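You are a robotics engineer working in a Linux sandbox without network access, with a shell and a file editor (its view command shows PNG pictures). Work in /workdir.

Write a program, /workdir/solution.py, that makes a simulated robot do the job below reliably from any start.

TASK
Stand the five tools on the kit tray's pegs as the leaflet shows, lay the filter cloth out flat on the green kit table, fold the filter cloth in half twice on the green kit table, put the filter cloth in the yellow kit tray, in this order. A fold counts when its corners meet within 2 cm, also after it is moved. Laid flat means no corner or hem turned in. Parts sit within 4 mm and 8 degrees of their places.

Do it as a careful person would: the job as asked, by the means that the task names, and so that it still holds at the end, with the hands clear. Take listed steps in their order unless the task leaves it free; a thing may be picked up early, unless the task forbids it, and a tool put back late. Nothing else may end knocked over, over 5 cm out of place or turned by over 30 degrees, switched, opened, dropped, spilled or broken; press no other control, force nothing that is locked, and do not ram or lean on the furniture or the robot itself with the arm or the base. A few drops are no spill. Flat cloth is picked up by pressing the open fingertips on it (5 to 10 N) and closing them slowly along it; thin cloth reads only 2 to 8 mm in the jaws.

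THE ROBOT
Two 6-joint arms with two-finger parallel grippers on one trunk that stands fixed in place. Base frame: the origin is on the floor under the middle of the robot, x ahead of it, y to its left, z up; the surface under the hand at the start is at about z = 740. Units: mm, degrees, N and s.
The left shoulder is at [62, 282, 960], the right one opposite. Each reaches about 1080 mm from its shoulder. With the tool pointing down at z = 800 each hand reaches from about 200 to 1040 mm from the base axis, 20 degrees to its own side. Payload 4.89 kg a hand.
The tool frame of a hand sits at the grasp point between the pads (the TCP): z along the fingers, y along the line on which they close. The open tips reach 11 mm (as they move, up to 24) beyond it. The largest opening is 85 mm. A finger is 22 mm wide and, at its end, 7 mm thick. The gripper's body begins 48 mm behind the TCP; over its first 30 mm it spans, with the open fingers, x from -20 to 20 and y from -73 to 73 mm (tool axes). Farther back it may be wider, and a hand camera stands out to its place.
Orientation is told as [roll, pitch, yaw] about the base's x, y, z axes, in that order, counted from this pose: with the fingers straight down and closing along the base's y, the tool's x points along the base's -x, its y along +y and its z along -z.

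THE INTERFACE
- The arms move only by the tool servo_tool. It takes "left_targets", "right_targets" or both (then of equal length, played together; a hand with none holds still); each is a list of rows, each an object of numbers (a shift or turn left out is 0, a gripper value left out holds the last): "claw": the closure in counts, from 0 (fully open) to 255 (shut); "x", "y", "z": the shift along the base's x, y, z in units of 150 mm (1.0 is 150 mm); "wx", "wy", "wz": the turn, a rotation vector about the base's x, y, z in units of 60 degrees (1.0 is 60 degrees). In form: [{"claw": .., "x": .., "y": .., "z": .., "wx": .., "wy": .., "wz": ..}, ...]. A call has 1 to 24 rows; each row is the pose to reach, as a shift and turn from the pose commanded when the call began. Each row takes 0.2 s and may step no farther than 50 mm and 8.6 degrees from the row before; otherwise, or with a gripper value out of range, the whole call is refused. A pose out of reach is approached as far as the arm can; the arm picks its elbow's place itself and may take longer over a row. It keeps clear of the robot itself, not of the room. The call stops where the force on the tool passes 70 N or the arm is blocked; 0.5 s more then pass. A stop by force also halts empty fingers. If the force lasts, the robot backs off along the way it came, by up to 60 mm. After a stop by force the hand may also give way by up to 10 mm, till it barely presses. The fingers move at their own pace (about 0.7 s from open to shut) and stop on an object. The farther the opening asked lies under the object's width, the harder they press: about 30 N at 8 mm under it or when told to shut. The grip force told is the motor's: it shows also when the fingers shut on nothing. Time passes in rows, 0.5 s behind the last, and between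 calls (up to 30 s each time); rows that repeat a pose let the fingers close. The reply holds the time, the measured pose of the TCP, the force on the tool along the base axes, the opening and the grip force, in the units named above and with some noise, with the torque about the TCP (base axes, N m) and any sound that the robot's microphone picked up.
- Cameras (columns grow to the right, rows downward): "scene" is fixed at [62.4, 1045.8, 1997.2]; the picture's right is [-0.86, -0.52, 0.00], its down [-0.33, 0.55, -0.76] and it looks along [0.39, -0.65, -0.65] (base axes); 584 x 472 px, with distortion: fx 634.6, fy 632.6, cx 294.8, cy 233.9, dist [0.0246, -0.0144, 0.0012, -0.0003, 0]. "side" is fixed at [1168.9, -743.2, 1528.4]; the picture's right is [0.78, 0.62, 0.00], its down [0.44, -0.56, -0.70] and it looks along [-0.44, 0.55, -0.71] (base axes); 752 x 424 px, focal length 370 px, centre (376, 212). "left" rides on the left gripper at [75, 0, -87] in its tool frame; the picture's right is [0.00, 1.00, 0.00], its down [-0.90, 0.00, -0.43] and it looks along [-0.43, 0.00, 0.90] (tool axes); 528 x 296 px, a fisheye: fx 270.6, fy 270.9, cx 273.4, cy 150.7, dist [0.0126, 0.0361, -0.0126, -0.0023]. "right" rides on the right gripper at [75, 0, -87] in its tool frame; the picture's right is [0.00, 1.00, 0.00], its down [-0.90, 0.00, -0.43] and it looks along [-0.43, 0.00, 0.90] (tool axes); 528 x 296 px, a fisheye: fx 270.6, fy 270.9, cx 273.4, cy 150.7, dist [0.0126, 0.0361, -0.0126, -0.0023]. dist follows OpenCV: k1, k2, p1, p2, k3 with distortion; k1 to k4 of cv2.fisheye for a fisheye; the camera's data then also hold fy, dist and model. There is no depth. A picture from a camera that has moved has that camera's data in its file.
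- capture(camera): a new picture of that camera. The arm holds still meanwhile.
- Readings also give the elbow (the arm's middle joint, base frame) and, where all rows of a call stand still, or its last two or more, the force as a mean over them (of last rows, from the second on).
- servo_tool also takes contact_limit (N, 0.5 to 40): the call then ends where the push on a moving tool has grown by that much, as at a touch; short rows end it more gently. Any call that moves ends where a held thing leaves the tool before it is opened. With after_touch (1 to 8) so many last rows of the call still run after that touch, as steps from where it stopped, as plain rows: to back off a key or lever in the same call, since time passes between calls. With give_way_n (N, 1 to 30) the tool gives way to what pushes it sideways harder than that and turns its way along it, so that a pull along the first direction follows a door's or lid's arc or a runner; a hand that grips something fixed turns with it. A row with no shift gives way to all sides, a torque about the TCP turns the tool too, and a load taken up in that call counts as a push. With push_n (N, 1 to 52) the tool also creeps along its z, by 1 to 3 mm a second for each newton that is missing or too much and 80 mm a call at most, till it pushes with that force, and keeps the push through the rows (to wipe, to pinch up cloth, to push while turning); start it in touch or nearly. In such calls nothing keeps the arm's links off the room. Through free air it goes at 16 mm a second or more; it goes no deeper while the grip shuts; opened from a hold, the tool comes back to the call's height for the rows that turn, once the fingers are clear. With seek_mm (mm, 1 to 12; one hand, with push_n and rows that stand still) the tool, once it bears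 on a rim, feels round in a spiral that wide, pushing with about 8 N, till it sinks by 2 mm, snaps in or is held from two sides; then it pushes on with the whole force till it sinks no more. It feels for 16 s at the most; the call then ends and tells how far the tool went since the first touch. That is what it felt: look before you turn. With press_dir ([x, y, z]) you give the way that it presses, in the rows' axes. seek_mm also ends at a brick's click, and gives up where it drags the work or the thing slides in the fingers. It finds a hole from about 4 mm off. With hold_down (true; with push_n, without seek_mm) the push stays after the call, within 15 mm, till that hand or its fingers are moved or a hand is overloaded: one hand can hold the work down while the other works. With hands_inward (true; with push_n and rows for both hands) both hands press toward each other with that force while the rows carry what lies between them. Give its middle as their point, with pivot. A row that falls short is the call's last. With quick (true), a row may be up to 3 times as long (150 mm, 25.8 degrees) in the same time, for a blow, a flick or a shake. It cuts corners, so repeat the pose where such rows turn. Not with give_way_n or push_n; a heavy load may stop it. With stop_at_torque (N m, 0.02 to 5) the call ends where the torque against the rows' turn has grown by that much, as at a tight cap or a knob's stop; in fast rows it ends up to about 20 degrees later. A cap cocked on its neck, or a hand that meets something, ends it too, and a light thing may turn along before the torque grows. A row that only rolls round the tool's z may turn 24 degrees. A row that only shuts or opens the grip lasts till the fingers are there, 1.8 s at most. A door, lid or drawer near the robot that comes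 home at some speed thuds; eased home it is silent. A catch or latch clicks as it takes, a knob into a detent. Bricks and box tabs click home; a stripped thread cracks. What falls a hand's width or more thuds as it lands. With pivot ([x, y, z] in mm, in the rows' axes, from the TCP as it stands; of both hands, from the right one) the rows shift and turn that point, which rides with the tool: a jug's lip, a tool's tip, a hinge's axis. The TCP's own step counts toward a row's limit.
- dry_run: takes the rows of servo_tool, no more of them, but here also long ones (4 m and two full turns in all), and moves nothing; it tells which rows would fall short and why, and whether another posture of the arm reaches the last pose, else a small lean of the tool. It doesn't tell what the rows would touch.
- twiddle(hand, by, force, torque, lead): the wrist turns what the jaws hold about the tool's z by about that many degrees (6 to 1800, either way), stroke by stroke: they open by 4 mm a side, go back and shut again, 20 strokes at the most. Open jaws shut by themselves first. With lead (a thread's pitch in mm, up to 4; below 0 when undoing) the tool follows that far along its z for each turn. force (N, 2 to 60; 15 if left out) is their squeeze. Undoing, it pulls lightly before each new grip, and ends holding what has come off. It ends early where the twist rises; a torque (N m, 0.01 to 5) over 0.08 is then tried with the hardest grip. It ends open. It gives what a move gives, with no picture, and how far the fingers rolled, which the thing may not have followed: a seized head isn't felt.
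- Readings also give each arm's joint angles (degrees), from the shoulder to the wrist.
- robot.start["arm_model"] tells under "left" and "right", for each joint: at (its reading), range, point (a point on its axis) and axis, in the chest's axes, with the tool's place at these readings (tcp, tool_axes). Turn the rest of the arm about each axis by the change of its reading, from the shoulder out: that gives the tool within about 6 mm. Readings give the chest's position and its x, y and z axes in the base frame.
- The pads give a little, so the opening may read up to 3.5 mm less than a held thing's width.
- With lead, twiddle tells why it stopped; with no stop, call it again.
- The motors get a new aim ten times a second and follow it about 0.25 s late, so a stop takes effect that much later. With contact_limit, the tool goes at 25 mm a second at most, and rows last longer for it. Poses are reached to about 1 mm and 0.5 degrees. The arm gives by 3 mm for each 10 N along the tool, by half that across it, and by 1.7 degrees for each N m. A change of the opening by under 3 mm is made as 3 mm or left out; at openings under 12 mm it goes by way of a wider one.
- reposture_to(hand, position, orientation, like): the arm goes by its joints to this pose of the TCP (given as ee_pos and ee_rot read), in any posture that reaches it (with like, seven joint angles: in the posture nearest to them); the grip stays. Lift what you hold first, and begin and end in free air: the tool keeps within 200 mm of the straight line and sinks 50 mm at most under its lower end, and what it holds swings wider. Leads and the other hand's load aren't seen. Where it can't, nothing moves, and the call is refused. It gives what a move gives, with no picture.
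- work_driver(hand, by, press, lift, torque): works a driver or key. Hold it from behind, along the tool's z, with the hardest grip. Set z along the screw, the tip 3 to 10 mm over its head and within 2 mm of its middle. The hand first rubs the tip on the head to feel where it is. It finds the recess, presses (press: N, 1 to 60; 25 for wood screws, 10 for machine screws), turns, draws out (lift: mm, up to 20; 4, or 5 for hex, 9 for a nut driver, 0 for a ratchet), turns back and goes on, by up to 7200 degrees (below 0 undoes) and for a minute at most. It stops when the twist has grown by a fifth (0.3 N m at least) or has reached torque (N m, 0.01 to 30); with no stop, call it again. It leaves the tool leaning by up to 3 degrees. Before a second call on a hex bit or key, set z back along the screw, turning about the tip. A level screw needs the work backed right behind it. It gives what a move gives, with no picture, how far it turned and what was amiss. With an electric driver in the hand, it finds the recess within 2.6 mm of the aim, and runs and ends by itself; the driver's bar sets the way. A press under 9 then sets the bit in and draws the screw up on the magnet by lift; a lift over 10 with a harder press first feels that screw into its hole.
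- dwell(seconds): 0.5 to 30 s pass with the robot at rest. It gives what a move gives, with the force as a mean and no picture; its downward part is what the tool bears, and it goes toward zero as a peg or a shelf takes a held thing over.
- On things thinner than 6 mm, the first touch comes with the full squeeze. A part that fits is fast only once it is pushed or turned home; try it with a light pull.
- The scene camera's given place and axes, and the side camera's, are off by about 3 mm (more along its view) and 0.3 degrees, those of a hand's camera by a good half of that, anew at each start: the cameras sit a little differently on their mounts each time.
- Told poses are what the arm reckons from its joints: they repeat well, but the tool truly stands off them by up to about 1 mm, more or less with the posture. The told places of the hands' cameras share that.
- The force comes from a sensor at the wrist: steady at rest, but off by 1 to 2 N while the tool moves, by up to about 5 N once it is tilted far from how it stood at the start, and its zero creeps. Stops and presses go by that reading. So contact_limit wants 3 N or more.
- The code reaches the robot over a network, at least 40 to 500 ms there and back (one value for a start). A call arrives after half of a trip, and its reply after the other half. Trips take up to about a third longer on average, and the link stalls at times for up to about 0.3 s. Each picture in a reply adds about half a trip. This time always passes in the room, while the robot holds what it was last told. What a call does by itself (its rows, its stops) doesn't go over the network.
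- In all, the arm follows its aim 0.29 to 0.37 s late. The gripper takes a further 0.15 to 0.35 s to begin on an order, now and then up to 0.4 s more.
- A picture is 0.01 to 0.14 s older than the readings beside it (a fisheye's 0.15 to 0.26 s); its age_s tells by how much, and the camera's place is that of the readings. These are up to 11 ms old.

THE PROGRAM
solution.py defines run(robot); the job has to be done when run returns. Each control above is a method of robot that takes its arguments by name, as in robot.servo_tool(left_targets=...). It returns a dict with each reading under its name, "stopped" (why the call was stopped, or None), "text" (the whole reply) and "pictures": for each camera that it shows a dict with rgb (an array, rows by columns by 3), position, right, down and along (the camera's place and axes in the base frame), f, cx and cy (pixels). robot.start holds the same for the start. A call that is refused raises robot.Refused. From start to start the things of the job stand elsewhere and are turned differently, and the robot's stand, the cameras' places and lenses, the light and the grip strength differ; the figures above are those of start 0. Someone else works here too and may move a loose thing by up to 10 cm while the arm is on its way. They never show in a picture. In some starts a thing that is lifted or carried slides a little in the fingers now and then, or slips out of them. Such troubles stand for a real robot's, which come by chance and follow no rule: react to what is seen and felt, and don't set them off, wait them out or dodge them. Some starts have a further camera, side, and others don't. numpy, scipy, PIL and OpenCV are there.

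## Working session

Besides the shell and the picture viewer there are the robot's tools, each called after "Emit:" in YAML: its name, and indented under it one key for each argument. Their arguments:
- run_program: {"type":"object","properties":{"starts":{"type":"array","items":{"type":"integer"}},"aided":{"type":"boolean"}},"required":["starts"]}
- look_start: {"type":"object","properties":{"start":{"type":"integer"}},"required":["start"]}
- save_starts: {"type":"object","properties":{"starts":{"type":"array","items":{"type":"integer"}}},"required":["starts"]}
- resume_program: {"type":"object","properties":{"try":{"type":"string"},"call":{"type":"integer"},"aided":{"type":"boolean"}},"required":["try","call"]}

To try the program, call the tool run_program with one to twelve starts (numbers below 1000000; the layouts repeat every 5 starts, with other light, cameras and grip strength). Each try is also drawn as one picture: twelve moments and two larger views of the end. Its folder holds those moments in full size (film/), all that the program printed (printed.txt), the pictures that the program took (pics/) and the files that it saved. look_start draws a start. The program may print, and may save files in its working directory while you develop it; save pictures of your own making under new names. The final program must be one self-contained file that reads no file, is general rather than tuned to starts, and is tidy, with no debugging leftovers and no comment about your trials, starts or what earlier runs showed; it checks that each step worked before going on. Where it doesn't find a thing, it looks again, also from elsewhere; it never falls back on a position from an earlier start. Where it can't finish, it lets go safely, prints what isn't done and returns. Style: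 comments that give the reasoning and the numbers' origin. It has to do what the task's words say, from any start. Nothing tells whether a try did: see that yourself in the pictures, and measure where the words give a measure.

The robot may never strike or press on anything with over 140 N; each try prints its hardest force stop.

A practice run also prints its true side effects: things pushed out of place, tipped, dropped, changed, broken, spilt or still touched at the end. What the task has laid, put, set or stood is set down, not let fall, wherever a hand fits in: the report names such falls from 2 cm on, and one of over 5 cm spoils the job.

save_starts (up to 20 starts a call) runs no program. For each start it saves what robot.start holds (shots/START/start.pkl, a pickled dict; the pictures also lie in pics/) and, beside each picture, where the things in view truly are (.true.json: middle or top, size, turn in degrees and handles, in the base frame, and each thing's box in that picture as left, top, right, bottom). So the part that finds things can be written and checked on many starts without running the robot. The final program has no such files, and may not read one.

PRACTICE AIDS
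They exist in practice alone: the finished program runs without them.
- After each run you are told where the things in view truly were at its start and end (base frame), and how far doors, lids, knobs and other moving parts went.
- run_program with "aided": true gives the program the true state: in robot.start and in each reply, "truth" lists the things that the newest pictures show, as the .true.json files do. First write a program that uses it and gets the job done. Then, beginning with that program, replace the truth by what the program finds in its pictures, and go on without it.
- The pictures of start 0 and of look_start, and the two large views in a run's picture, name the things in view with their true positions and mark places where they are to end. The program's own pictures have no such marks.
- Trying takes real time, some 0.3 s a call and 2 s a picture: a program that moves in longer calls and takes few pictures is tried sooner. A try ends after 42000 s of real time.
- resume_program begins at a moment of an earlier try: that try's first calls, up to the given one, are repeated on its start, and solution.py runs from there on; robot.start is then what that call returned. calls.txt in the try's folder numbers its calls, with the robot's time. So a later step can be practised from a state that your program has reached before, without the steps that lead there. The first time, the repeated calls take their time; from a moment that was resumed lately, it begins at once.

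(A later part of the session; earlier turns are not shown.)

```bash
cd /workdir; ls; wc -l src/*.py
```

```text
__pycache__
dev
pics
runs
shots
solution.py
src
start0
tmp
   229 src/10_base.py
   227 src/20_vision.py
   380 src/30_world.py
   360 src/40_tools.py
   113 src/45_outline.py
   174 src/50_cloth.py
   378 src/55_clothwork.py
    36 src/60_run.py
  1897 total
```

```bash
cd /workdir; cat src/10_base.py src/20_vision.py
```

```text
import collections
import functools
import itertools

import cv2
import numpy as np
from scipy import ndimage, optimize, sparse
from scipy.sparse import csgraph
from scipy.spatial.transform import Rotation

# --------------------------------------------------------------------------
# The robot: geometry, moves and pictures.  Units: mm, degrees, N.
# --------------------------------------------------------------------------
HANDS = ("left", "right")
SIDE = {"left": 1.0, "right": -1.0}
OTHER = {"left": "right", "right": "left"}
UP = np.array([0.0, 0.0, 1.0])
TABLE_Z = 740.0
# Link lengths, as robot.start["arm_model"] gives them.
ARM_BASE = np.array([60.0, 420.0, 960.0])
UPPER_ARM, FOREARM, WRIST_SIDE, WRIST_LINK, WRIST_TO_TCP = 425.0, 392.0, 134.0, 100.0, 242.0
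# The tool's axes at orientation [0, 0, 0], and the hand camera in the tool's frame.
TOOL_AXES = np.diag([-1.0, 1.0, -1.0])
CAMERA_IN_TOOL = np.array([75.0, 0.0, -87.0])
CAMERA_AXES = np.array([[0.0, 1.0, 0.0], [-0.903, 0.0, -0.43], [-0.43, 0.0, 0.903]])
MAX_GAP = 85.2


class Trouble(Exception):
    """A step did not work out; the caller looks again and retries."""


class Beyond(Trouble):
    """A thing is out of sight or of reach, which trying again will hardly mend."""


def unit(v):
    v = np.asarray(v, float)
    return v / max(np.linalg.norm(v), 1e-9)


def dist(a, b):
    return float(np.linalg.norm(np.subtract(a, b)))


def heading(angle):
    return np.array([np.cos(np.radians(angle)), np.sin(np.radians(angle))])


def bearing(v):
    return float(np.degrees(np.arctan2(v[1], v[0])))


def left_of(v):
    return np.array([-v[1], v[0]])


def wrap(angle, period=360.0):
    return (angle + period / 2) % period - period / 2


def above(xy, height):
    """The point that lies so high over the table."""
    return np.array([xy[0], xy[1], TABLE_Z + height])


def facing(yaw, lean=0.0, toward=None):
    """Fingers down and yawed, then swung by `lean` to point toward a bearing."""
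    axis = -left_of(heading(yaw if toward is None else toward))
    return (Rotation.from_rotvec(np.r_[axis, 0.0] * lean, degrees=True)
            * Rotation.from_euler("z", yaw, degrees=True))


def yawed(angle):
    return Rotation.from_euler("z", angle, degrees=True)


def yaw_of(rot):
    """A hand's yaw, read off the line on which its fingers close."""
    return wrap(bearing(rot.apply([0.0, 1.0, 0.0])) - 90)


def between(first, second, share):
    """The pose (position, rotation) part of the way from one pose to another."""
    turn = (second[1] * first[1].inv()).as_rotvec()
    return first[0] + (second[0] - first[0]) * share, Rotation.from_rotvec(turn * share) * first[1]


def poses_along(way):
    """The poses through some waypoints, at most 25 mm and 12 degrees apart."""
    for first, second in zip(way, way[1:]):
        steps = max(dist(first[0], second[0]) / 25, np.degrees((second[1] * first[1].inv()).magnitude()) / 12)
        for share in np.linspace(0, 1, 2 + int(steps)):
            yield between(first, second, share)


def tool_axes(rot):
    return rot.as_matrix() @ TOOL_AXES


def tip_reach(gap):
    """How far the tips stand beyond the TCP: they swing on 57 mm links, 11 mm open to 24 shut."""
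    return 24.0 - 57.0 + np.sqrt(57.0 ** 2 - (gap / 2 - 6.3) ** 2)


def tips_at(point, rot, gap=0.0):
    """The pose with the fingertips to both sides of a point and their lowest edge at its height."""
    axes = tool_axes(rot)
    return point + (11 * abs(axes[2, 0]) + (gap / 2 + 7) * abs(axes[2, 1])) * UP - tip_reach(gap) * axes[:, 2], rot


def arm_base(hand):
    return ARM_BASE * [1.0, SIDE[hand], 1.0]


def outward(hand, point):
    """The bearing of a point from the arm's own base."""
    return bearing(np.asarray(point)[:2] - arm_base(hand)[:2])


def reach_margin(hand, pos, rot):
    """By how many mm the arm, elbow up, is short of being stretched; below 0 if it can't get there."""
    axes = tool_axes(rot)
    wrist = pos - WRIST_TO_TCP * axes[:, 2] - arm_base(hand)
    radius = np.hypot(wrist[0], wrist[1])
    if radius < 2 * WRIST_SIDE:
        return -1000.0
    ahead = heading(bearing(wrist) + SIDE[hand] * np.degrees(np.arcsin(WRIST_SIDE / radius)))
    across = np.r_[left_of(ahead), 0.0]
    link = np.cross(axes[:, 2], across)
    roll = np.degrees(np.arctan2(link @ axes[:, 1], -link @ axes[:, 0]))
    # Stay 20 degrees off the wrist's singularity and inside the last joint's 175 degrees.
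    if np.linalg.norm(link) < 0.34 or abs(roll) > 168:
        return -1000.0
    joint = wrist - WRIST_LINK * unit(link)
    return UPPER_ARM + FOREARM - float(np.hypot(joint[:2] @ ahead, joint[2]))


def within_reach(hand, pos, rot, margin=6.0):
    """The rotation, leaned away from the arm's base by as little as it takes to reach pos."""
    axis = np.r_[-left_of(heading(outward(hand, pos))), 0.0]
    leaning = (Rotation.from_rotvec(axis * lean, degrees=True) * rot for lean in range(0, 70, 2))
    return next((r for r in leaning if reach_margin(hand, pos, r) > margin), rot)


class Rig:
    """The two arms, commanded in absolute poses."""

    def __init__(self, robot):
        self.robot = robot
        self.state = robot.start
        # Rows count from the pose last commanded, so that is kept here.
        self.aim = {hand: (self.pos(hand), self.rot(hand)) for hand in HANDS}
        self.mount_error = {hand: np.zeros(6) for hand in HANDS}

    def pos(self, hand):
        return np.array(self.state[hand + "_ee_pos"], float)

    def rot(self, hand):
        return Rotation.from_euler("xyz", self.state[hand + "_ee_rot"], degrees=True)

    def gap(self, hand):
        return float(self.state[hand + "_finger_gap"])

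    def squeeze(self, hand):
        return float(self.state[hand + "_grasp_force"])

    def force(self, hand):
        return np.array(self.state[hand + "_contact_force"], float)

    def picture(self, hand):
        return Picture(self.robot.capture(camera=hand)["pictures"][hand], self.gap(hand), self.mount_error[hand])

    def play(self, rows, **options):
        """Run rows of (position, rotation, opening or None) per hand; gives why they stopped, or None."""
        for first in range(0, len(next(iter(rows.values()))), 24):
            targets = {}
            for hand, poses in rows.items():
                origin, turned = self.aim[hand]
                targets[hand + "_targets"] = part = []
                for pos, rot, gap in poses[first:first + 24]:
                    step = np.r_[(pos - origin) / 150.0, (rot * turned.inv()).as_rotvec(degrees=True) / 60.0]
                    part.append(dict(zip(("x", "y", "z", "wx", "wy", "wz"), map(float, step))))
                    if gap is not None:
                        part[-1]["claw"] = float(np.clip(255.0 * (1.0 - gap / MAX_GAP), 0.0, 255.0))
            try:
                self.state = self.robot.servo_tool(**targets, **options)
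            except self.robot.Refused as refusal:
                raise Trouble(f"a move was refused: {refusal}") from refusal
            stopped = self.state["stopped"]
            for hand, poses in rows.items():
                pos, rot, _ = poses[first:first + 24][-1]
                # After a stop, a press or a row that fell short, the robot aims at where it stands.
                miss = dist(pos, self.pos(hand)) + 60 * (rot * self.rot(hand).inv()).magnitude()
                give = 1.5 + 0.6 * np.linalg.norm(self.force(hand))
                lost = self.state["stopped"] or miss > give or "push_n" in options
                self.aim[hand] = (self.pos(hand), self.rot(hand)) if lost else (pos, rot)
                if miss > 15 and "push_n" not in options:
                    stopped = stopped or f"the {hand} hand fell short"
            if stopped:
                return stopped
        return None

    def follow(self, paths, speed=240.0, gap=None, **options):
        """Take each hand through its (position, rotation) waypoints, the hands in step."""
        rows = {hand: [] for hand in paths}
        last = {hand: self.aim[hand] for hand in paths}
        most_turn = 24.0 if options.get("quick") else 8.2
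        for stage in zip(*paths.values()):
            goals = {hand: (np.asarray(pos, float), rot) for hand, (pos, rot) in zip(paths, stage)}
            count = int(np.ceil(max(max(dist(pos, last[hand][0]) / (0.2 * speed),
                                        np.degrees((rot * last[hand][1].inv()).magnitude()) / most_turn)
                                    for hand, (pos, rot) in goals.items()) - 1e-6))
            for hand, goal in goals.items():
                rows[hand] += [(*between(last[hand], goal, i / count), gap) for i in range(1, count + 1)]
            last = goals
        rows = {hand: poses or [(*last[hand], gap)] for hand, poses in rows.items()}
        return self.play(rows, **options)

    def move(self, hand, pos, rot=None, **options):
        return self.follow({hand: [(pos, self.aim[hand][1] if rot is None else rot)]}, **options)

    def shift(self, hand, by, **options):
        return self.move(hand, self.aim[hand][0] + by, **options)

    def jaws(self, gaps):
        """Open or shut fingers; such a row lasts until they are there."""
        self.play({hand: [(*self.aim[hand], gap)] for hand, gap in gaps.items()})


# --------------------------------------------------------------------------
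# Seeing: only the hand cameras are used, since the others stand anywhere.
# --------------------------------------------------------------------------
HIDDEN, GREEN, BLUE, ORANGE, YELLOW, DARK, GREY, BEIGE = range(8)
TABLE_RGB = np.array([92.0, 162.0, 132.0])


class Picture:
    """A hand camera's picture, with the camera's model and a colour class for each pixel."""

    def __init__(self, data, gap, mount_error=np.zeros(6)):
        self.rgb = np.ascontiguousarray(data["rgb"], dtype=np.uint8)
        self.told_origin = np.array(data["position"], float)
        self.told_axes = np.array([data["right"], data["down"], data["along"]], float)
        self.focal = np.array([data["f"], data.get("fy", data["f"])], float)
        self.centre = np.array([data["cx"], data["cy"]], float)
        # The lens as a table: a ray's angle off the axis against its radius in the picture.
        self.angles = np.linspace(0.0, 1.45, 400)
        k = np.array(data.get("dist", np.zeros(5)), float)
        if data.get("model") == "fisheye":
            self.radii = self.angles * np.polyval([k[3], k[2], k[1], k[0], 1.0], self.angles ** 2)
        else:
            flat = np.tan(self.angles)
            self.radii = np.maximum.accumulate(flat * np.polyval([k[-1], k[1], k[0], 1.0], flat ** 2))
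        self.remount(mount_error)
        self.tint = self._balanced()
        self.classes = self._classified(gap)

    def remount(self, error):
        """Correct the told pose by a shift (mm) and a turn (degrees) in the camera's own axes."""
        self.origin = self.told_origin + error[:3] @ self.told_axes
        self.axes = Rotation.from_rotvec(error[3:], degrees=True).as_matrix() @ self.told_axes

    def _pixels(self, local):
        side = np.maximum(np.hypot(local[..., 0], local[..., 1]), 1e-9)
        radius = np.interp(np.arctan2(side, local[..., 2]), self.angles, self.radii)
        return local[..., :2] * (radius / side)[..., None] * self.focal + self.centre

    def project(self, points):
        """Pixels of base-frame points; those beside or behind the camera land outside the picture."""
        return self._pixels((np.asarray(points, float) - self.origin) @ self.axes.T)

    def rays(self, pixels):
        flat = (np.asarray(pixels, float) - self.centre) / self.focal
        radius = np.maximum(np.linalg.norm(flat, axis=-1), 1e-9)
        angle = np.interp(radius, self.radii, self.angles)
        return np.concatenate([flat * (np.sin(angle) / radius)[..., None], np.cos(angle)[..., None]], -1) @ self.axes

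    def on_level(self, pixels, height):
        """Where the rays through these pixels meet the level so high over the table."""
        rays = self.rays(pixels)
        length = (TABLE_Z + height - self.origin[2]) / np.minimum(rays[..., 2], -1e-3)
        return (self.origin + rays * length[..., None])[..., :2]

    def sample(self, image, points, smooth=False):
        """The image's values at a grid of base-frame points; 0 outside the picture."""
        return cv2.remap(image, self.project(points).astype(np.float32), None,
                         cv2.INTER_LINEAR if smooth else cv2.INTER_NEAREST)

    def _balanced(self):
        """Exposure and colour cast are taken out by scaling the table top to its usual green."""
        soft = cv2.GaussianBlur(self.rgb.astype(np.float32), (0, 0), 0.7)
        r, g, b = np.moveaxis(soft, -1, 0)
        table = (g > 1.25 * r) & (g > 1.03 * b) & (b > 1.05 * r) & (g > 50)
        if table.sum() < 1500:
            return soft
        lit = table & (g >= np.median(g[table]))
        gain = TABLE_RGB / np.median(soft[lit], axis=0)
        # Cameras also differ in saturation, which is no cast: the cast is put right only in part.
        return soft * (gain[1] * np.clip(gain / gain[1], 0.88, 1.14) ** 0.5).astype(np.float32)

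    def _classified(self, gap):
        r, g, b = np.moveaxis(self.tint, -1, 0)
        classes = np.where((r > 1.04 * b) | (g > 175), BEIGE, GREY).astype(np.uint8)
        classes[(b < 0.5 * g) & (r > 0.9 * g)] = YELLOW
        classes[(g > 1.22 * r) & (g > 0.95 * b)] = GREEN
        classes[(self.tint.max(axis=-1) < 50) | ((self.tint.max(axis=-1) < 74) & (g - r < 25))] = DARK
        classes[(r > 1.55 * g + 8) & (r > b)] = ORANGE
        classes[(b > 1.12 * g + 8) & (b > 1.45 * r + 8)] = BLUE
        # The fingers: pad, its bracket and the link down to the body, as (x, from y, to y, z).
        tip = tip_reach(gap)
        half = gap / 2
        levels = [(13, half - 2.5, half + 10.5, tip + 2), (14, half - 2.5, half + 18, tip - 18),
                  (15, half - 2.5, half + 22, tip - 38), (20, half - 2, half + 33, tip - 47), (20, 8, half / 2 + 50, -52)]
        for sign, pair in itertools.product((1, -1), zip(levels, levels[1:])):
            corners = np.array([(sx * x, sign * y, z) for x, *ys, z in pair for y in ys for sx in (1, -1)])
            pixels = self._pixels((corners - CAMERA_IN_TOOL) @ CAMERA_AXES.T)
            cv2.fillConvexPoly(classes, cv2.convexHull(np.round(pixels).astype(np.int32)), HIDDEN)
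        return classes

    def patches(self, colours, least):
        """The pixels (column, row) of each patch of these colours, the largest first."""
        mask = cv2.morphologyEx(np.isin(self.classes, colours).astype(np.uint8), cv2.MORPH_OPEN, np.ones((3, 3)))
        _, labels, stats, _ = cv2.connectedComponentsWithStats(mask)
        order = 1 + np.argsort(-stats[1:, cv2.CC_STAT_AREA])
        return [np.argwhere(labels == i)[:, ::-1] for i in order if stats[i, cv2.CC_STAT_AREA] >= least]


def loft(*levels):
    """A solid as rings of points, from (height, half length, half width, corner radius) levels."""
    angle = np.radians(np.concatenate([np.linspace(0.01, 89.99, 6) + 90 * i for i in range(4)]))
    way = np.stack([np.cos(angle), np.sin(angle)], -1)
    return np.array([np.c_[np.sign(way) * [a - r, b - r] + way * r, np.full(len(way), z)] for z, a, b, r in levels])


def resting(rings, place):
    """Rotation and foot of a solid on the table.

    A place is (x, y, yaw); that of a fallen tool goes on with its tilt, its spin and how high it is propped up.
    """
    x, y, yaw, tilt, spin, propped = np.r_[place, 0.0, 0.0, 0.0][:6]
    rot = Rotation.from_euler("ZYZ", [yaw, tilt, spin], degrees=True).as_matrix()
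    return rot, np.array([x, y, TABLE_Z + abs(propped) - (rings @ rot[2]).min()])


def silhouette(picture, rings):
    """A solid's outline, filled, at twice the picture's resolution, and the colour classes there."""
    pixels = picture.project(rings)
    size = picture.classes.shape[::-1]
    low = np.clip(np.floor(pixels.min(axis=(0, 1))).astype(int) - 6, 0, np.subtract(size, 1))
    high = np.clip(np.ceil(pixels.max(axis=(0, 1))).astype(int) + 7, low + 1, size)
    classes = cv2.resize(picture.classes[low[1]:high[1], low[0]:high[0]], None, fx=2, fy=2,
                         interpolation=cv2.INTER_NEAREST)
    mask = np.zeros_like(classes)
    fine = np.round(((pixels - low) * 2 + 0.5) * 8).astype(np.int32)
    for i in range(len(fine) - 1):
        cv2.fillConvexPoly(mask, cv2.convexHull(fine[i:i + 2].reshape(-1, 2)), 1, shift=3)
    return mask, classes


def class_counts(mask, classes):
    return cv2.calcHist([classes], [0], mask, [8], [0, 8]).ravel()


def climb(score, start, steps, rounds):
    """Maximise by trying steps along each axis, halving them each round."""
    best = np.array(start, float)
    value = score(best)
    for scale in 0.5 ** np.arange(rounds):
        for _ in range(8):
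            before = value
            for step in np.diag(steps)[np.flatnonzero(steps)] * scale:
                for trial in (best + step, best - step):
                    trial_value = score(trial)
                    if trial_value > value:
                        best, value = trial, trial_value
                        break
            if value == before:
                break
    return best


class Thing:
    """A rigid thing that is known by its shape and its colours."""

    def __init__(self, name, rings, colours, marks):
        self.name = name
        self.rings = rings
        self.height = rings[-1, 0, 2]
        self.half = rings.max(axis=(0, 1))[:2]
        self.round = abs(rings[-1, :, 0].max() - rings[-1, :, 1].max()) < 1
        self.colours = list(colours)
        # Marks: (colours, least share of the outline that they fill).
        self.marks = marks
        self.weights = np.full(8, -0.5)
        self.weights[[HIDDEN, GREEN]] = 0.0, -1.0
        self.weights[self.colours] = 1.0
        self.place = None

    def solid(self, place, floor=0.0):
        rot, foot = resting(self.rings, place)
        return self.rings @ rot.T + foot + floor * UP

    def fit(self, pictures, place, step=8.0, rounds=6, floor=0.0):
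        """The place nearby at which the outline covers most of the thing's colours and least else."""
        def score(trial):
            solid = self.solid(trial, floor)
            return sum(class_counts(*silhouette(picture, solid)) @ self.weights for picture in pictures)
        spin = 0.0 if self.round else min(3.0, 60.0 / self.half.max())
        steps = [1.0, 1.0, spin] if len(place) == 3 else [1.0, 1.0, 1.0, 0.5, spin, 0.5 * (len(pictures) > 1)]
        return climb(score, place, step * np.array(steps), rounds)

    def match(self, pictures, solid, marks=()):
        """Near 1 where the thing's colours fill this solid's outlines and end there; 0 or less if not."""
        inside, around = np.zeros(8), np.zeros(8)
        for picture in pictures:
            mask, classes = silhouette(picture, solid)
            inside += class_counts(mask, classes)
            around += class_counts(cv2.dilate(mask, np.ones((19, 19))) - cv2.dilate(mask, np.ones((7, 7))), classes)
        inside[HIDDEN] = around[HIDDEN] = 0.0
        if inside.sum() < 800 or any(inside[colours].sum() < share * inside.sum() for colours, share in marks):
            return 0.0
        return inside[self.colours].sum() / inside.sum() - around[self.colours].sum() / max(around.sum(), 1.0)


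class Tool(Thing):
    """A tool, with the height at which it is gripped and its width there."""

    def __init__(self, name, levels, colours, marks, grip_height, grip_width, soft=False):
        # All tools begin with the same socket, 37 mm wide and 32 mm high.
        levels = [level if len(level) == 4 else (*level, level[1], level[1]) for level in [(0, 18.6), (32, 18.3), *levels]]
        super().__init__(name, loft(*levels), colours, marks)
        self.grip_height = grip_height
        self.grip_width = grip_width
        self.soft = soft

    def opening(self, width):
        """The opening to ask for; a full squeeze would press a rubber socket oval, too narrow for its peg."""
        return width - 2.7 if self.soft else 0.0


def make_tools():
    """The tools in the leaflet's order, which is also that of their pegs from left to right.

    The shapes are measured from side views; a flat mouth lies along the tool's own x.
    """
    return [
        Tool("crevice tool", [(57, 16.8, 5, 5), (135, 14.8, 4.6, 4.5)], [DARK], [([DARK], 0.7)], 108, 14),
        Tool("blower cone", [(78, 7.2), (104, 4.8)], [ORANGE], [([ORANGE], 0.6)], 100, 15),
        Tool("dusting brush", [(52, 25), (76, 27.3)], [DARK, BEIGE], [([DARK], 0.15), ([BEIGE], 0.15)], 70, 54),
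        Tool("stepped adaptor", [(34, 16), (50, 15.7), (52, 13.5), (66, 13.2), (68, 11), (82, 10.8)],
             [BLUE, DARK], [([BLUE], 0.55)], 60, 34, soft=True),
        Tool("upholstery tool", [(52, 23, 13, 10), (74, 32, 8.5, 4)], [GREY, ORANGE, DARK],
             [([GREY, ORANGE], 0.35), ([GREY], 0.15)], 78, 29),
    ]
```

```bash
cd /workdir; cat src/45_outline.py src/50_cloth.py
```

```text
# --------------------------------------------------------------------------
# Seeing the cloth.  Its folds hardly show, so all is read from its outline.
# --------------------------------------------------------------------------
# The filter cloth's sides, as measured when it lies flat.
LONG, SHORT = 350.0, 292.0
CELL = 2.0
CELLS = np.stack(np.meshgrid(np.arange(540, 1140, CELL), np.arange(-760, 560, CELL), indexing="ij"), -1)
# A jutting point of the outline: where, which way, and by how many square mm it is off a right-angled corner.
Tip = collections.namedtuple("Tip", "point way flaw")
# A turned-in corner takes away some 300 square mm at least; half a pixel along both edges makes 60.
CLEAN = 130.0
# The two hands need this much room to work side by side.
NARROWEST = 190.0


def inside_box(box, points):
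    """How deep points lie in a rectangle (x, y, yaw, length, width)."""
    return -box_distance(box[:3], box[3:] / 2, points)


class Outline:
    """The patch of the table that the cloth covers; `near` tells it from the leaflet, which is as pale."""

    def __init__(self, bench, pictures, near, height=1.0):
        seen = np.array([picture.sample(picture.classes, level(CELLS, height)) for picture in pictures])
        pale, other = (np.isin(seen, colours).sum(axis=0) for colours in ([BEIGE, GREY], [BLUE, YELLOW]))
        bare = (seen == GREEN).any(axis=0) | (other >= np.maximum(pale, 1))
        rows, columns = np.moveaxis(np.round((CELLS - GRID[0, 0]) / GRID_STEP).astype(int), -1, 0)
        on_table = bench.top[rows, columns] & (CELLS[..., 0] > bench.front + RIM + 2)
        labels, count = ndimage.label(ndimage.binary_opening((pale > 0) & ~bare & on_table, np.ones((4, 4))))
        patches = [i for i, size in enumerate(np.bincount(labels.ravel())) if i and size * CELL ** 2 > 3000]
        if not patches:
            raise Trouble("the cloth is not in sight")
        self.mask = labels == min(patches, key=lambda i: np.linalg.norm(CELLS[labels == i] - near, axis=1).min())
        self.mask = ndimage.binary_fill_holes(ndimage.binary_dilation(self.mask, iterations=2) & (pale > 0) & ~bare & on_table)
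        self.cells = CELLS[self.mask]
        self.middle = self.cells.mean(axis=0)
        # 1 for cloth, -1 for none, 0 where no picture tells.
        self.votes = np.where(self.mask, 1.0, -1.0 * bare)

    def _fit(self, inside, window, start, steps):
        """Fit a shape, given by how deep points lie inside it; gives its numbers and the area that it gets wrong."""
        near = window & (self.votes != 0)
        points, votes = CELLS[near], self.votes[near]

        def cover(numbers):
            return np.clip(0.5 + inside(numbers, points) / CELL, 0, 1)
        best = climb(lambda numbers: cover(numbers) @ votes, start, steps, 5)
        return best, np.abs(cover(best) - (votes > 0)).sum() * CELL ** 2

    def corner(self, point, way, steps=(4, 4, 8)):
        """The right-angled corner that fits best near a guess."""
        def inside(tip, points):
            return ((tip[:2] - points) @ np.array([heading(tip[2] - 45), heading(tip[2] + 45)]).T).min(axis=-1)
        tip, flaw = self._fit(inside, box_distance(point - 14 * heading(way), 38.0, CELLS) < 0, [*point, way], steps)
        # A tip that is cut off is the plainest sign of a turned-in corner, so it counts twice.
        return Tip(tip[:2], tip[2], flaw + np.linalg.norm(self.cells - tip[:2], axis=1).min() ** 2)

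    def tips(self):
        """The places where cloth fills the least of a circle about the outline."""
        contours, _ = cv2.findContours(self.mask.astype(np.uint8), cv2.RETR_EXTERNAL, cv2.CHAIN_APPROX_NONE)
        columns, rows = max(contours, key=len)[:, 0].T
        disc = cv2.getStructuringElement(cv2.MORPH_ELLIPSE, (31, 31)).astype(np.float32)
        filled = cv2.filter2D((self.votes >= 0).astype(np.float32), -1, disc / disc.sum())[rows, columns]
        filled = np.minimum(filled, 0.05 + cv2.filter2D(self.mask.astype(np.float32), -1, disc / disc.sum())[rows, columns])
        jutting = (filled == ndimage.minimum_filter1d(filled, 31, mode="wrap")) & (filled < 0.43)
        tips = []
        for point in CELLS[rows[jutting], columns[jutting]]:
            if all(dist(point, tip.point) > 20 for tip in tips):
                behind = self.cells[np.linalg.norm(self.cells - point, axis=1) < 40].mean(axis=0)
                tips.append(self.corner(point, bearing(point - behind)))
        return tips

    def rectangle(self):
        """The nearest rectangle: its place, with the yaw of its longer side, its sides, and its four corners."""
        middle, sides, yaw = cv2.minAreaRect(self.cells.astype(np.float32))
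        found, _ = self._fit(inside_box, box_distance(middle, 0.75 * max(sides), CELLS) < 0,
                             [*middle, yaw + 90 * (sides[1] > sides[0]), max(sides), min(sides)], [2, 2, 1, 4, 4])
        return found[:3], found[3:], self._corners_of(found, [(1, 1), (-1, 1), (-1, -1), (1, -1)])

    def _corners_of(self, box, signs):
        """A clean corner is fitted for itself; a turned-in one is put where the box has it."""
        guesses = [(from_frame(box, sign * box[3:] / 2), box[2] + bearing(sign)) for sign in signs]
        return [tip if tip.flaw < 1.5 * CLEAN and dist(tip.point, guess[0]) < 14 else self.corner(*guess, steps=(0, 0, 0))
                for guess, tip in zip(guesses, itertools.starmap(self.corner, guesses))]

    def sides(self):
        """The long straight stretches: their first and last corner and their flaw; the cloth lies to their left."""
        depth, seen = 60.0, []
        for first, last in itertools.permutations(self.tips, 2):
            span = last.point - first.point
            middle = (first.point + last.point) / 2 + depth / 2 * left_of(unit(span))
            strip = np.r_[middle, bearing(span), np.linalg.norm(span), depth]
            if strip[3] < NARROWEST or self.mask[inside_box(strip, CELLS) > 0].mean() < 0.75:
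                continue
            window = box_distance(np.r_[from_frame(strip, (0, -35)), strip[2]], strip[3:] / 2 + (60, 20), CELLS) < 0
            strip, flaw = self._fit(inside_box, window, strip, [4, 4, 2, 8, 0])
            if flaw < 2200 and NARROWEST < strip[3] < LONG + 12 and all(dist(strip[:2], other) > 40 for other in seen):
                seen.append(strip[:2])
                yield *self._corners_of(strip, [(-1, -1), (1, -1)]), flaw

    def notches(self):
        """Where nearly open cloth falls short of its full size: the points of that, the ways out and the depths."""
        place, _, corners = self.rectangle()
        border = [tip.point for tip in corners if tip.flaw > CLEAN]
        border += [from_frame(place, np.multiply(point, (LONG, SHORT)) / 2)
                   for along in (-0.8, 0.0, 0.8) for end in (-1, 1) for point in ((along, end), (end, along))]
        for point in border:
            apart = np.linalg.norm(self.cells - point, axis=1)
            if apart.min() > (5 if any(point is tip.point for tip in corners) else 8):
                yield point, bearing(point - self.cells[apart < apart.min() + 10].mean(axis=0)), apart.min()

# --------------------------------------------------------------------------
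# Handling cloth: pinching it up, leading it through the air and laying it down.
# --------------------------------------------------------------------------
# A pinch draws this much cloth up into a ridge.  Its outer finger stands just inside the hem, 8 mm, since a
# finger that comes from outside rides over the cloth; and half its width and 5 mm from the side.
SPAN, HEM, INSET = 40.0, 48.0, 16.0
# A layer of cloth reads 1.2 mm in the jaws, four of them 3.2 mm or more.
ONE_LAYER, FOUR_LAYERS = 0.7, 3.0


def reaching(hand, point, rot, gap=0.0):
    """As tips_at, with the hand leaned outward by as much as the reach asks."""
    axis = np.r_[-left_of(heading(outward(hand, point))), 0.0]
    for lean in range(0, 70, 2):
        pose = tips_at(point, Rotation.from_rotvec(axis * lean, degrees=True) * rot, gap)
        if reach_margin(hand, *pose) > 8:
            return pose
    raise Beyond(f"the {hand} hand does not reach that far")


class ClothHands:
    def __init__(self, bench):
        self.bench = bench
        self.rig = bench.rig
        # For each hand that holds cloth: the point between its fingertips, and its rotation.
        self.held = {}
        # Whether the finger next to the cloth's edge is the one on the tool's +y (1) or -y (-1).
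        self.outer = {}

    def plan_grips(self, wishes, span=SPAN):
        """Cost and rotations of the best way to pinch at {hand: (spot, outer finger's bearing, turn to come)}.

        The hands lean only about the line on which the fingers close, so that both tips bear on the cloth.
        """
        obstacles = self.bench.obstacles()
        options = []
        for hand, (spot, way, turn) in wishes.items():
            options.append([])
            for yaw, lean in itertools.product((way - 90, way + 90), range(-36, 37, 4)):
                pos, rot = tips_at(above(spot + span / 2 * heading(way), 0), facing(yaw, lean), span)
                roll = wrap(yaw - outward(hand, spot) - 10 * SIDE[hand])
                roll = max(abs(roll), abs(roll + turn))
                spheres = hand_spheres(pos, rot, span)
                room = clearance(obstacles, *spheres)
                # In the end the camera had better stand out to the left, away from the tools.
                cost = abs(lean) + 0.05 * roll + 200 * (roll > 150) + 5 * max(10 - room, 0) + 15 * (wrap(yaw + turn) > 0)
                if room > -3 and reach_margin(hand, pos + 50 * UP, rot) > 6:
                    options[-1].append((cost, rot, spheres))
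        for choice in sorted(itertools.product(*options), key=lambda choice: sum(grip[0] for grip in choice)):
            (first, first_radii), (last, last_radii) = choice[0][2], choice[-1][2]
            apart = np.linalg.norm(first[:, None] - last, axis=-1) - first_radii[:, None] - last_radii
            if len(choice) == 1 or apart.min() > 25:
                return sum(grip[0] for grip in choice), {hand: grip[1] for hand, grip in zip(wishes, choice)}
        return np.inf, None

    def pinch(self, spots, rots, ways=None, span=SPAN, push=7.0, least=ONE_LAYER):
        """Press open fingertips on the cloth and close them on the spots.

        With `ways`, the outer fingers' bearings, the inner fingers stand still and only the hem is drawn in.
        """
        def pose(hand, height, gap):
            back = 0.0 if ways is None else gap / 2 * heading(ways[hand])
            return tips_at(above(spots[hand] + back, height + self.bench.floor(spots[hand])), rots[hand], span)
        stopped = self.rig.follow({hand: [pose(hand, 45, span), pose(hand, 7, span)] for hand in spots}, gap=span)
        if stopped:
            raise Trouble(stopped)
        gaps = [span, span, *np.linspace(span, 0, 6 if ways is None else 7)[1:]]
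        # The fingers lag the arm by about a row.
        rows = list(zip([span] + gaps, gaps + [0.0] * (ways is not None)))
        stopped = self.rig.play({hand: [(*pose(hand, 7, before), gap) for before, gap in rows] for hand in spots},
                                push_n=push, press_dir=[0, 0, -1])
        for hand, spot in spots.items():
            self.held[hand] = (above(spot, 3 + self.bench.floor(spot)), rots[hand])
            self.outer[hand] = 1.0 if ways is None else np.sign(tool_axes(rots[hand])[:2, 1] @ heading(ways[hand]))
        if stopped or min(map(self.rig.gap, spots)) < least:
            raise Trouble(stopped or "the pinch has missed the cloth")

    def middle(self):
        return np.mean([point[:2] for point, _ in self.held.values()], axis=0)

    def station(self, middle, height, across=None, rots=None):
        """The holding hands about a middle, as far apart as they are; `across` is the bearing from right to left."""
        half = np.zeros(2) if len(self.held) == 1 else (self.held["left"][0] - self.held["right"][0])[:2] / 2
        half = half if across is None else np.linalg.norm(half) * heading(across)
        return {hand: (above(middle + SIDE[hand] * half, height), (rots or {}).get(hand, rot))
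                for hand, (_, rot) in self.held.items()}

    def lead(self, *stations, speed=200.0):
        """Take the cloth through some stations; two hands swing round each other and so keep it taut."""
        paths = {hand: [] for hand in self.held}
        for goal in stations:
            first, last = (np.array([station[hand][0] for hand in paths]) for station in (self.held, goal))
            turn = max(np.degrees((goal[hand][1] * self.held[hand][1].inv()).magnitude()) for hand in paths)
            count = 1 + int(max(np.linalg.norm(last - first, axis=1).max() / (0.2 * speed), turn / 7.5))
            for share in np.arange(1, count + 1) / count:
                points = first + (last - first) * share
                if len(paths) == 2:
                    width = dist(*first) + (dist(*last) - dist(*first)) * share
                    points = points.mean(axis=0) + (points - points.mean(axis=0)) * width / dist(*points)
                for hand, point in zip(paths, points):
                    paths[hand].append(reaching(hand, point, between(self.held[hand], goal[hand], share)[1]))
            self.held = dict(goal)
        stopped = self.rig.follow(paths, speed=245, gap=0.0)
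        if stopped or min(map(self.rig.gap, paths)) < ONE_LAYER:
            raise Trouble(stopped or "the cloth has slipped from the fingers")

    def width(self):
        return dist(self.held["left"][0], self.held["right"][0])

    def stretch(self, most):
        """Draw the hands apart until the cloth pulls back."""
        across = unit(self.held["left"][0] - self.held["right"][0])
        before, step = dist(*map(self.rig.pos, HANDS)), (most - self.width()) / 2 * across
        self.rig.follow({hand: [(self.rig.aim[hand][0] + SIDE[hand] * step, self.rig.aim[hand][1])] for hand in HANDS},
                        speed=20, contact_limit=3.5)
        # The stop comes a little late, by some 3 mm for each hand.
        gained = (dist(*map(self.rig.pos, HANDS)) - before) / 2 - 3
        self.held = {hand: (point + SIDE[hand] * gained * across, rot) for hand, (point, rot) in self.held.items()}

    def touch_down(self, way, end, hanging, rots=None, low=10.0, flatter=1.0):
        """Lay hanging cloth out toward a bearing.

        The hands go ahead faster than they sink, which sweeps the lower edge back before it can tuck under.
        """
        steps = ((hanging + 52, hanging + 25), (hanging - 8, hanging - 14), (24, low + 13), (0, low))
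        stations = [self.station(end - flatter * back * heading(way), height, rots=rots) for back, height in steps]
        height = max(min(hanging + 30, 330), *(point[2] - TABLE_Z for point, _ in self.held.values()))
        self.lead(self.station(self.middle(), height), stations[0])
        self.lead(*stations[1:], speed=170)

    def rise(self, hands, by=55.0):
        for hand in hands:
            self.held.pop(hand, None)
        poses = {hand: (self.rig.aim[hand][0] + by * UP, self.rig.aim[hand][1]) for hand in hands}
        self.rig.follow({hand: [(pos, within_reach(hand, pos, rot))] for hand, (pos, rot) in poses.items()})

    def release(self, *hands):
        self.rig.jaws({hand: 55.0 for hand in hands})
        self.rise(hands, 70.0)

    def unpinch(self, span=SPAN + 4):
        """Undo a pinch: the fingers open while they press, and so smooth the ridge out."""
        gaps = [None, None, *np.linspace(0, span, 1 + int(span / 7))[1:], span]
        rows = {}
        for hand in self.held:
            pos, rot = self.rig.aim[hand]
            out = np.r_[unit(self.outer[hand] * tool_axes(rot)[:2, 1]), 0.0]
            rows[hand] = [(pos + out * (before or 0.0) / 2, rot, gap) for before, gap in zip([0.0] + gaps, gaps)]
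        self.rig.play(rows, push_n=5.0, press_dir=[0, 0, -1])
        self.rise(list(rows))

    def wipe(self, hand, spot, way, rot, length):
        """One finger holds the cloth down while the other strokes outward and turns back what lies in its way."""
        self.bench.travel_alone(hand, *tips_at(above(spot, 6), rot), gap=0.0)
        self.held[hand], self.outer[hand] = (above(spot, 3), rot), np.sign(tool_axes(rot)[:2, 1] @ heading(way))
        self.unpinch(length)

    def sweep_off(self, way):
        """Let go of a fold; the rear finger pushes it over, so that it falls ahead and not back on the cloth."""
        self.rig.jaws({hand: 22.0 for hand in self.held})
        ahead = np.r_[42 * heading(way), 3.0]
        self.rig.follow({hand: [reaching(hand, point + ahead + rise * UP, rot) for rise in (0, 45)]
                         for hand, (point, rot) in self.held.items()}, speed=150)
        self.held = {}

    def slide(self, spots, by, rots, gap=0.0, turn=0.0, **how):
        """Press fingertips on the cloth and draw it over the table; the hands stay down."""
        rots = {hand: reaching(hand, above(max(spot, spot + by, key=lambda p: dist(p, arm_base(hand)[:2])), 50), rots[hand])[1]
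                for hand, spot in spots.items()}
        self.bench.travel({hand: tips_at(above(spot, 10), rots[hand], gap) for hand, spot in spots.items()}, gap)
        shares = np.r_[0.0, 0.0, np.linspace(0, 1, 2 + int(max(np.linalg.norm(by) / 12, abs(turn) / 4))), 1.0]
        self.rig.play({hand: [(*tips_at(above(spot + share * by, 10), yawed(share * turn) * rots[hand], gap), None)
                              for share in shares] for hand, spot in spots.items()}, push_n=5.0, press_dir=[0, 0, -1], **how)
```

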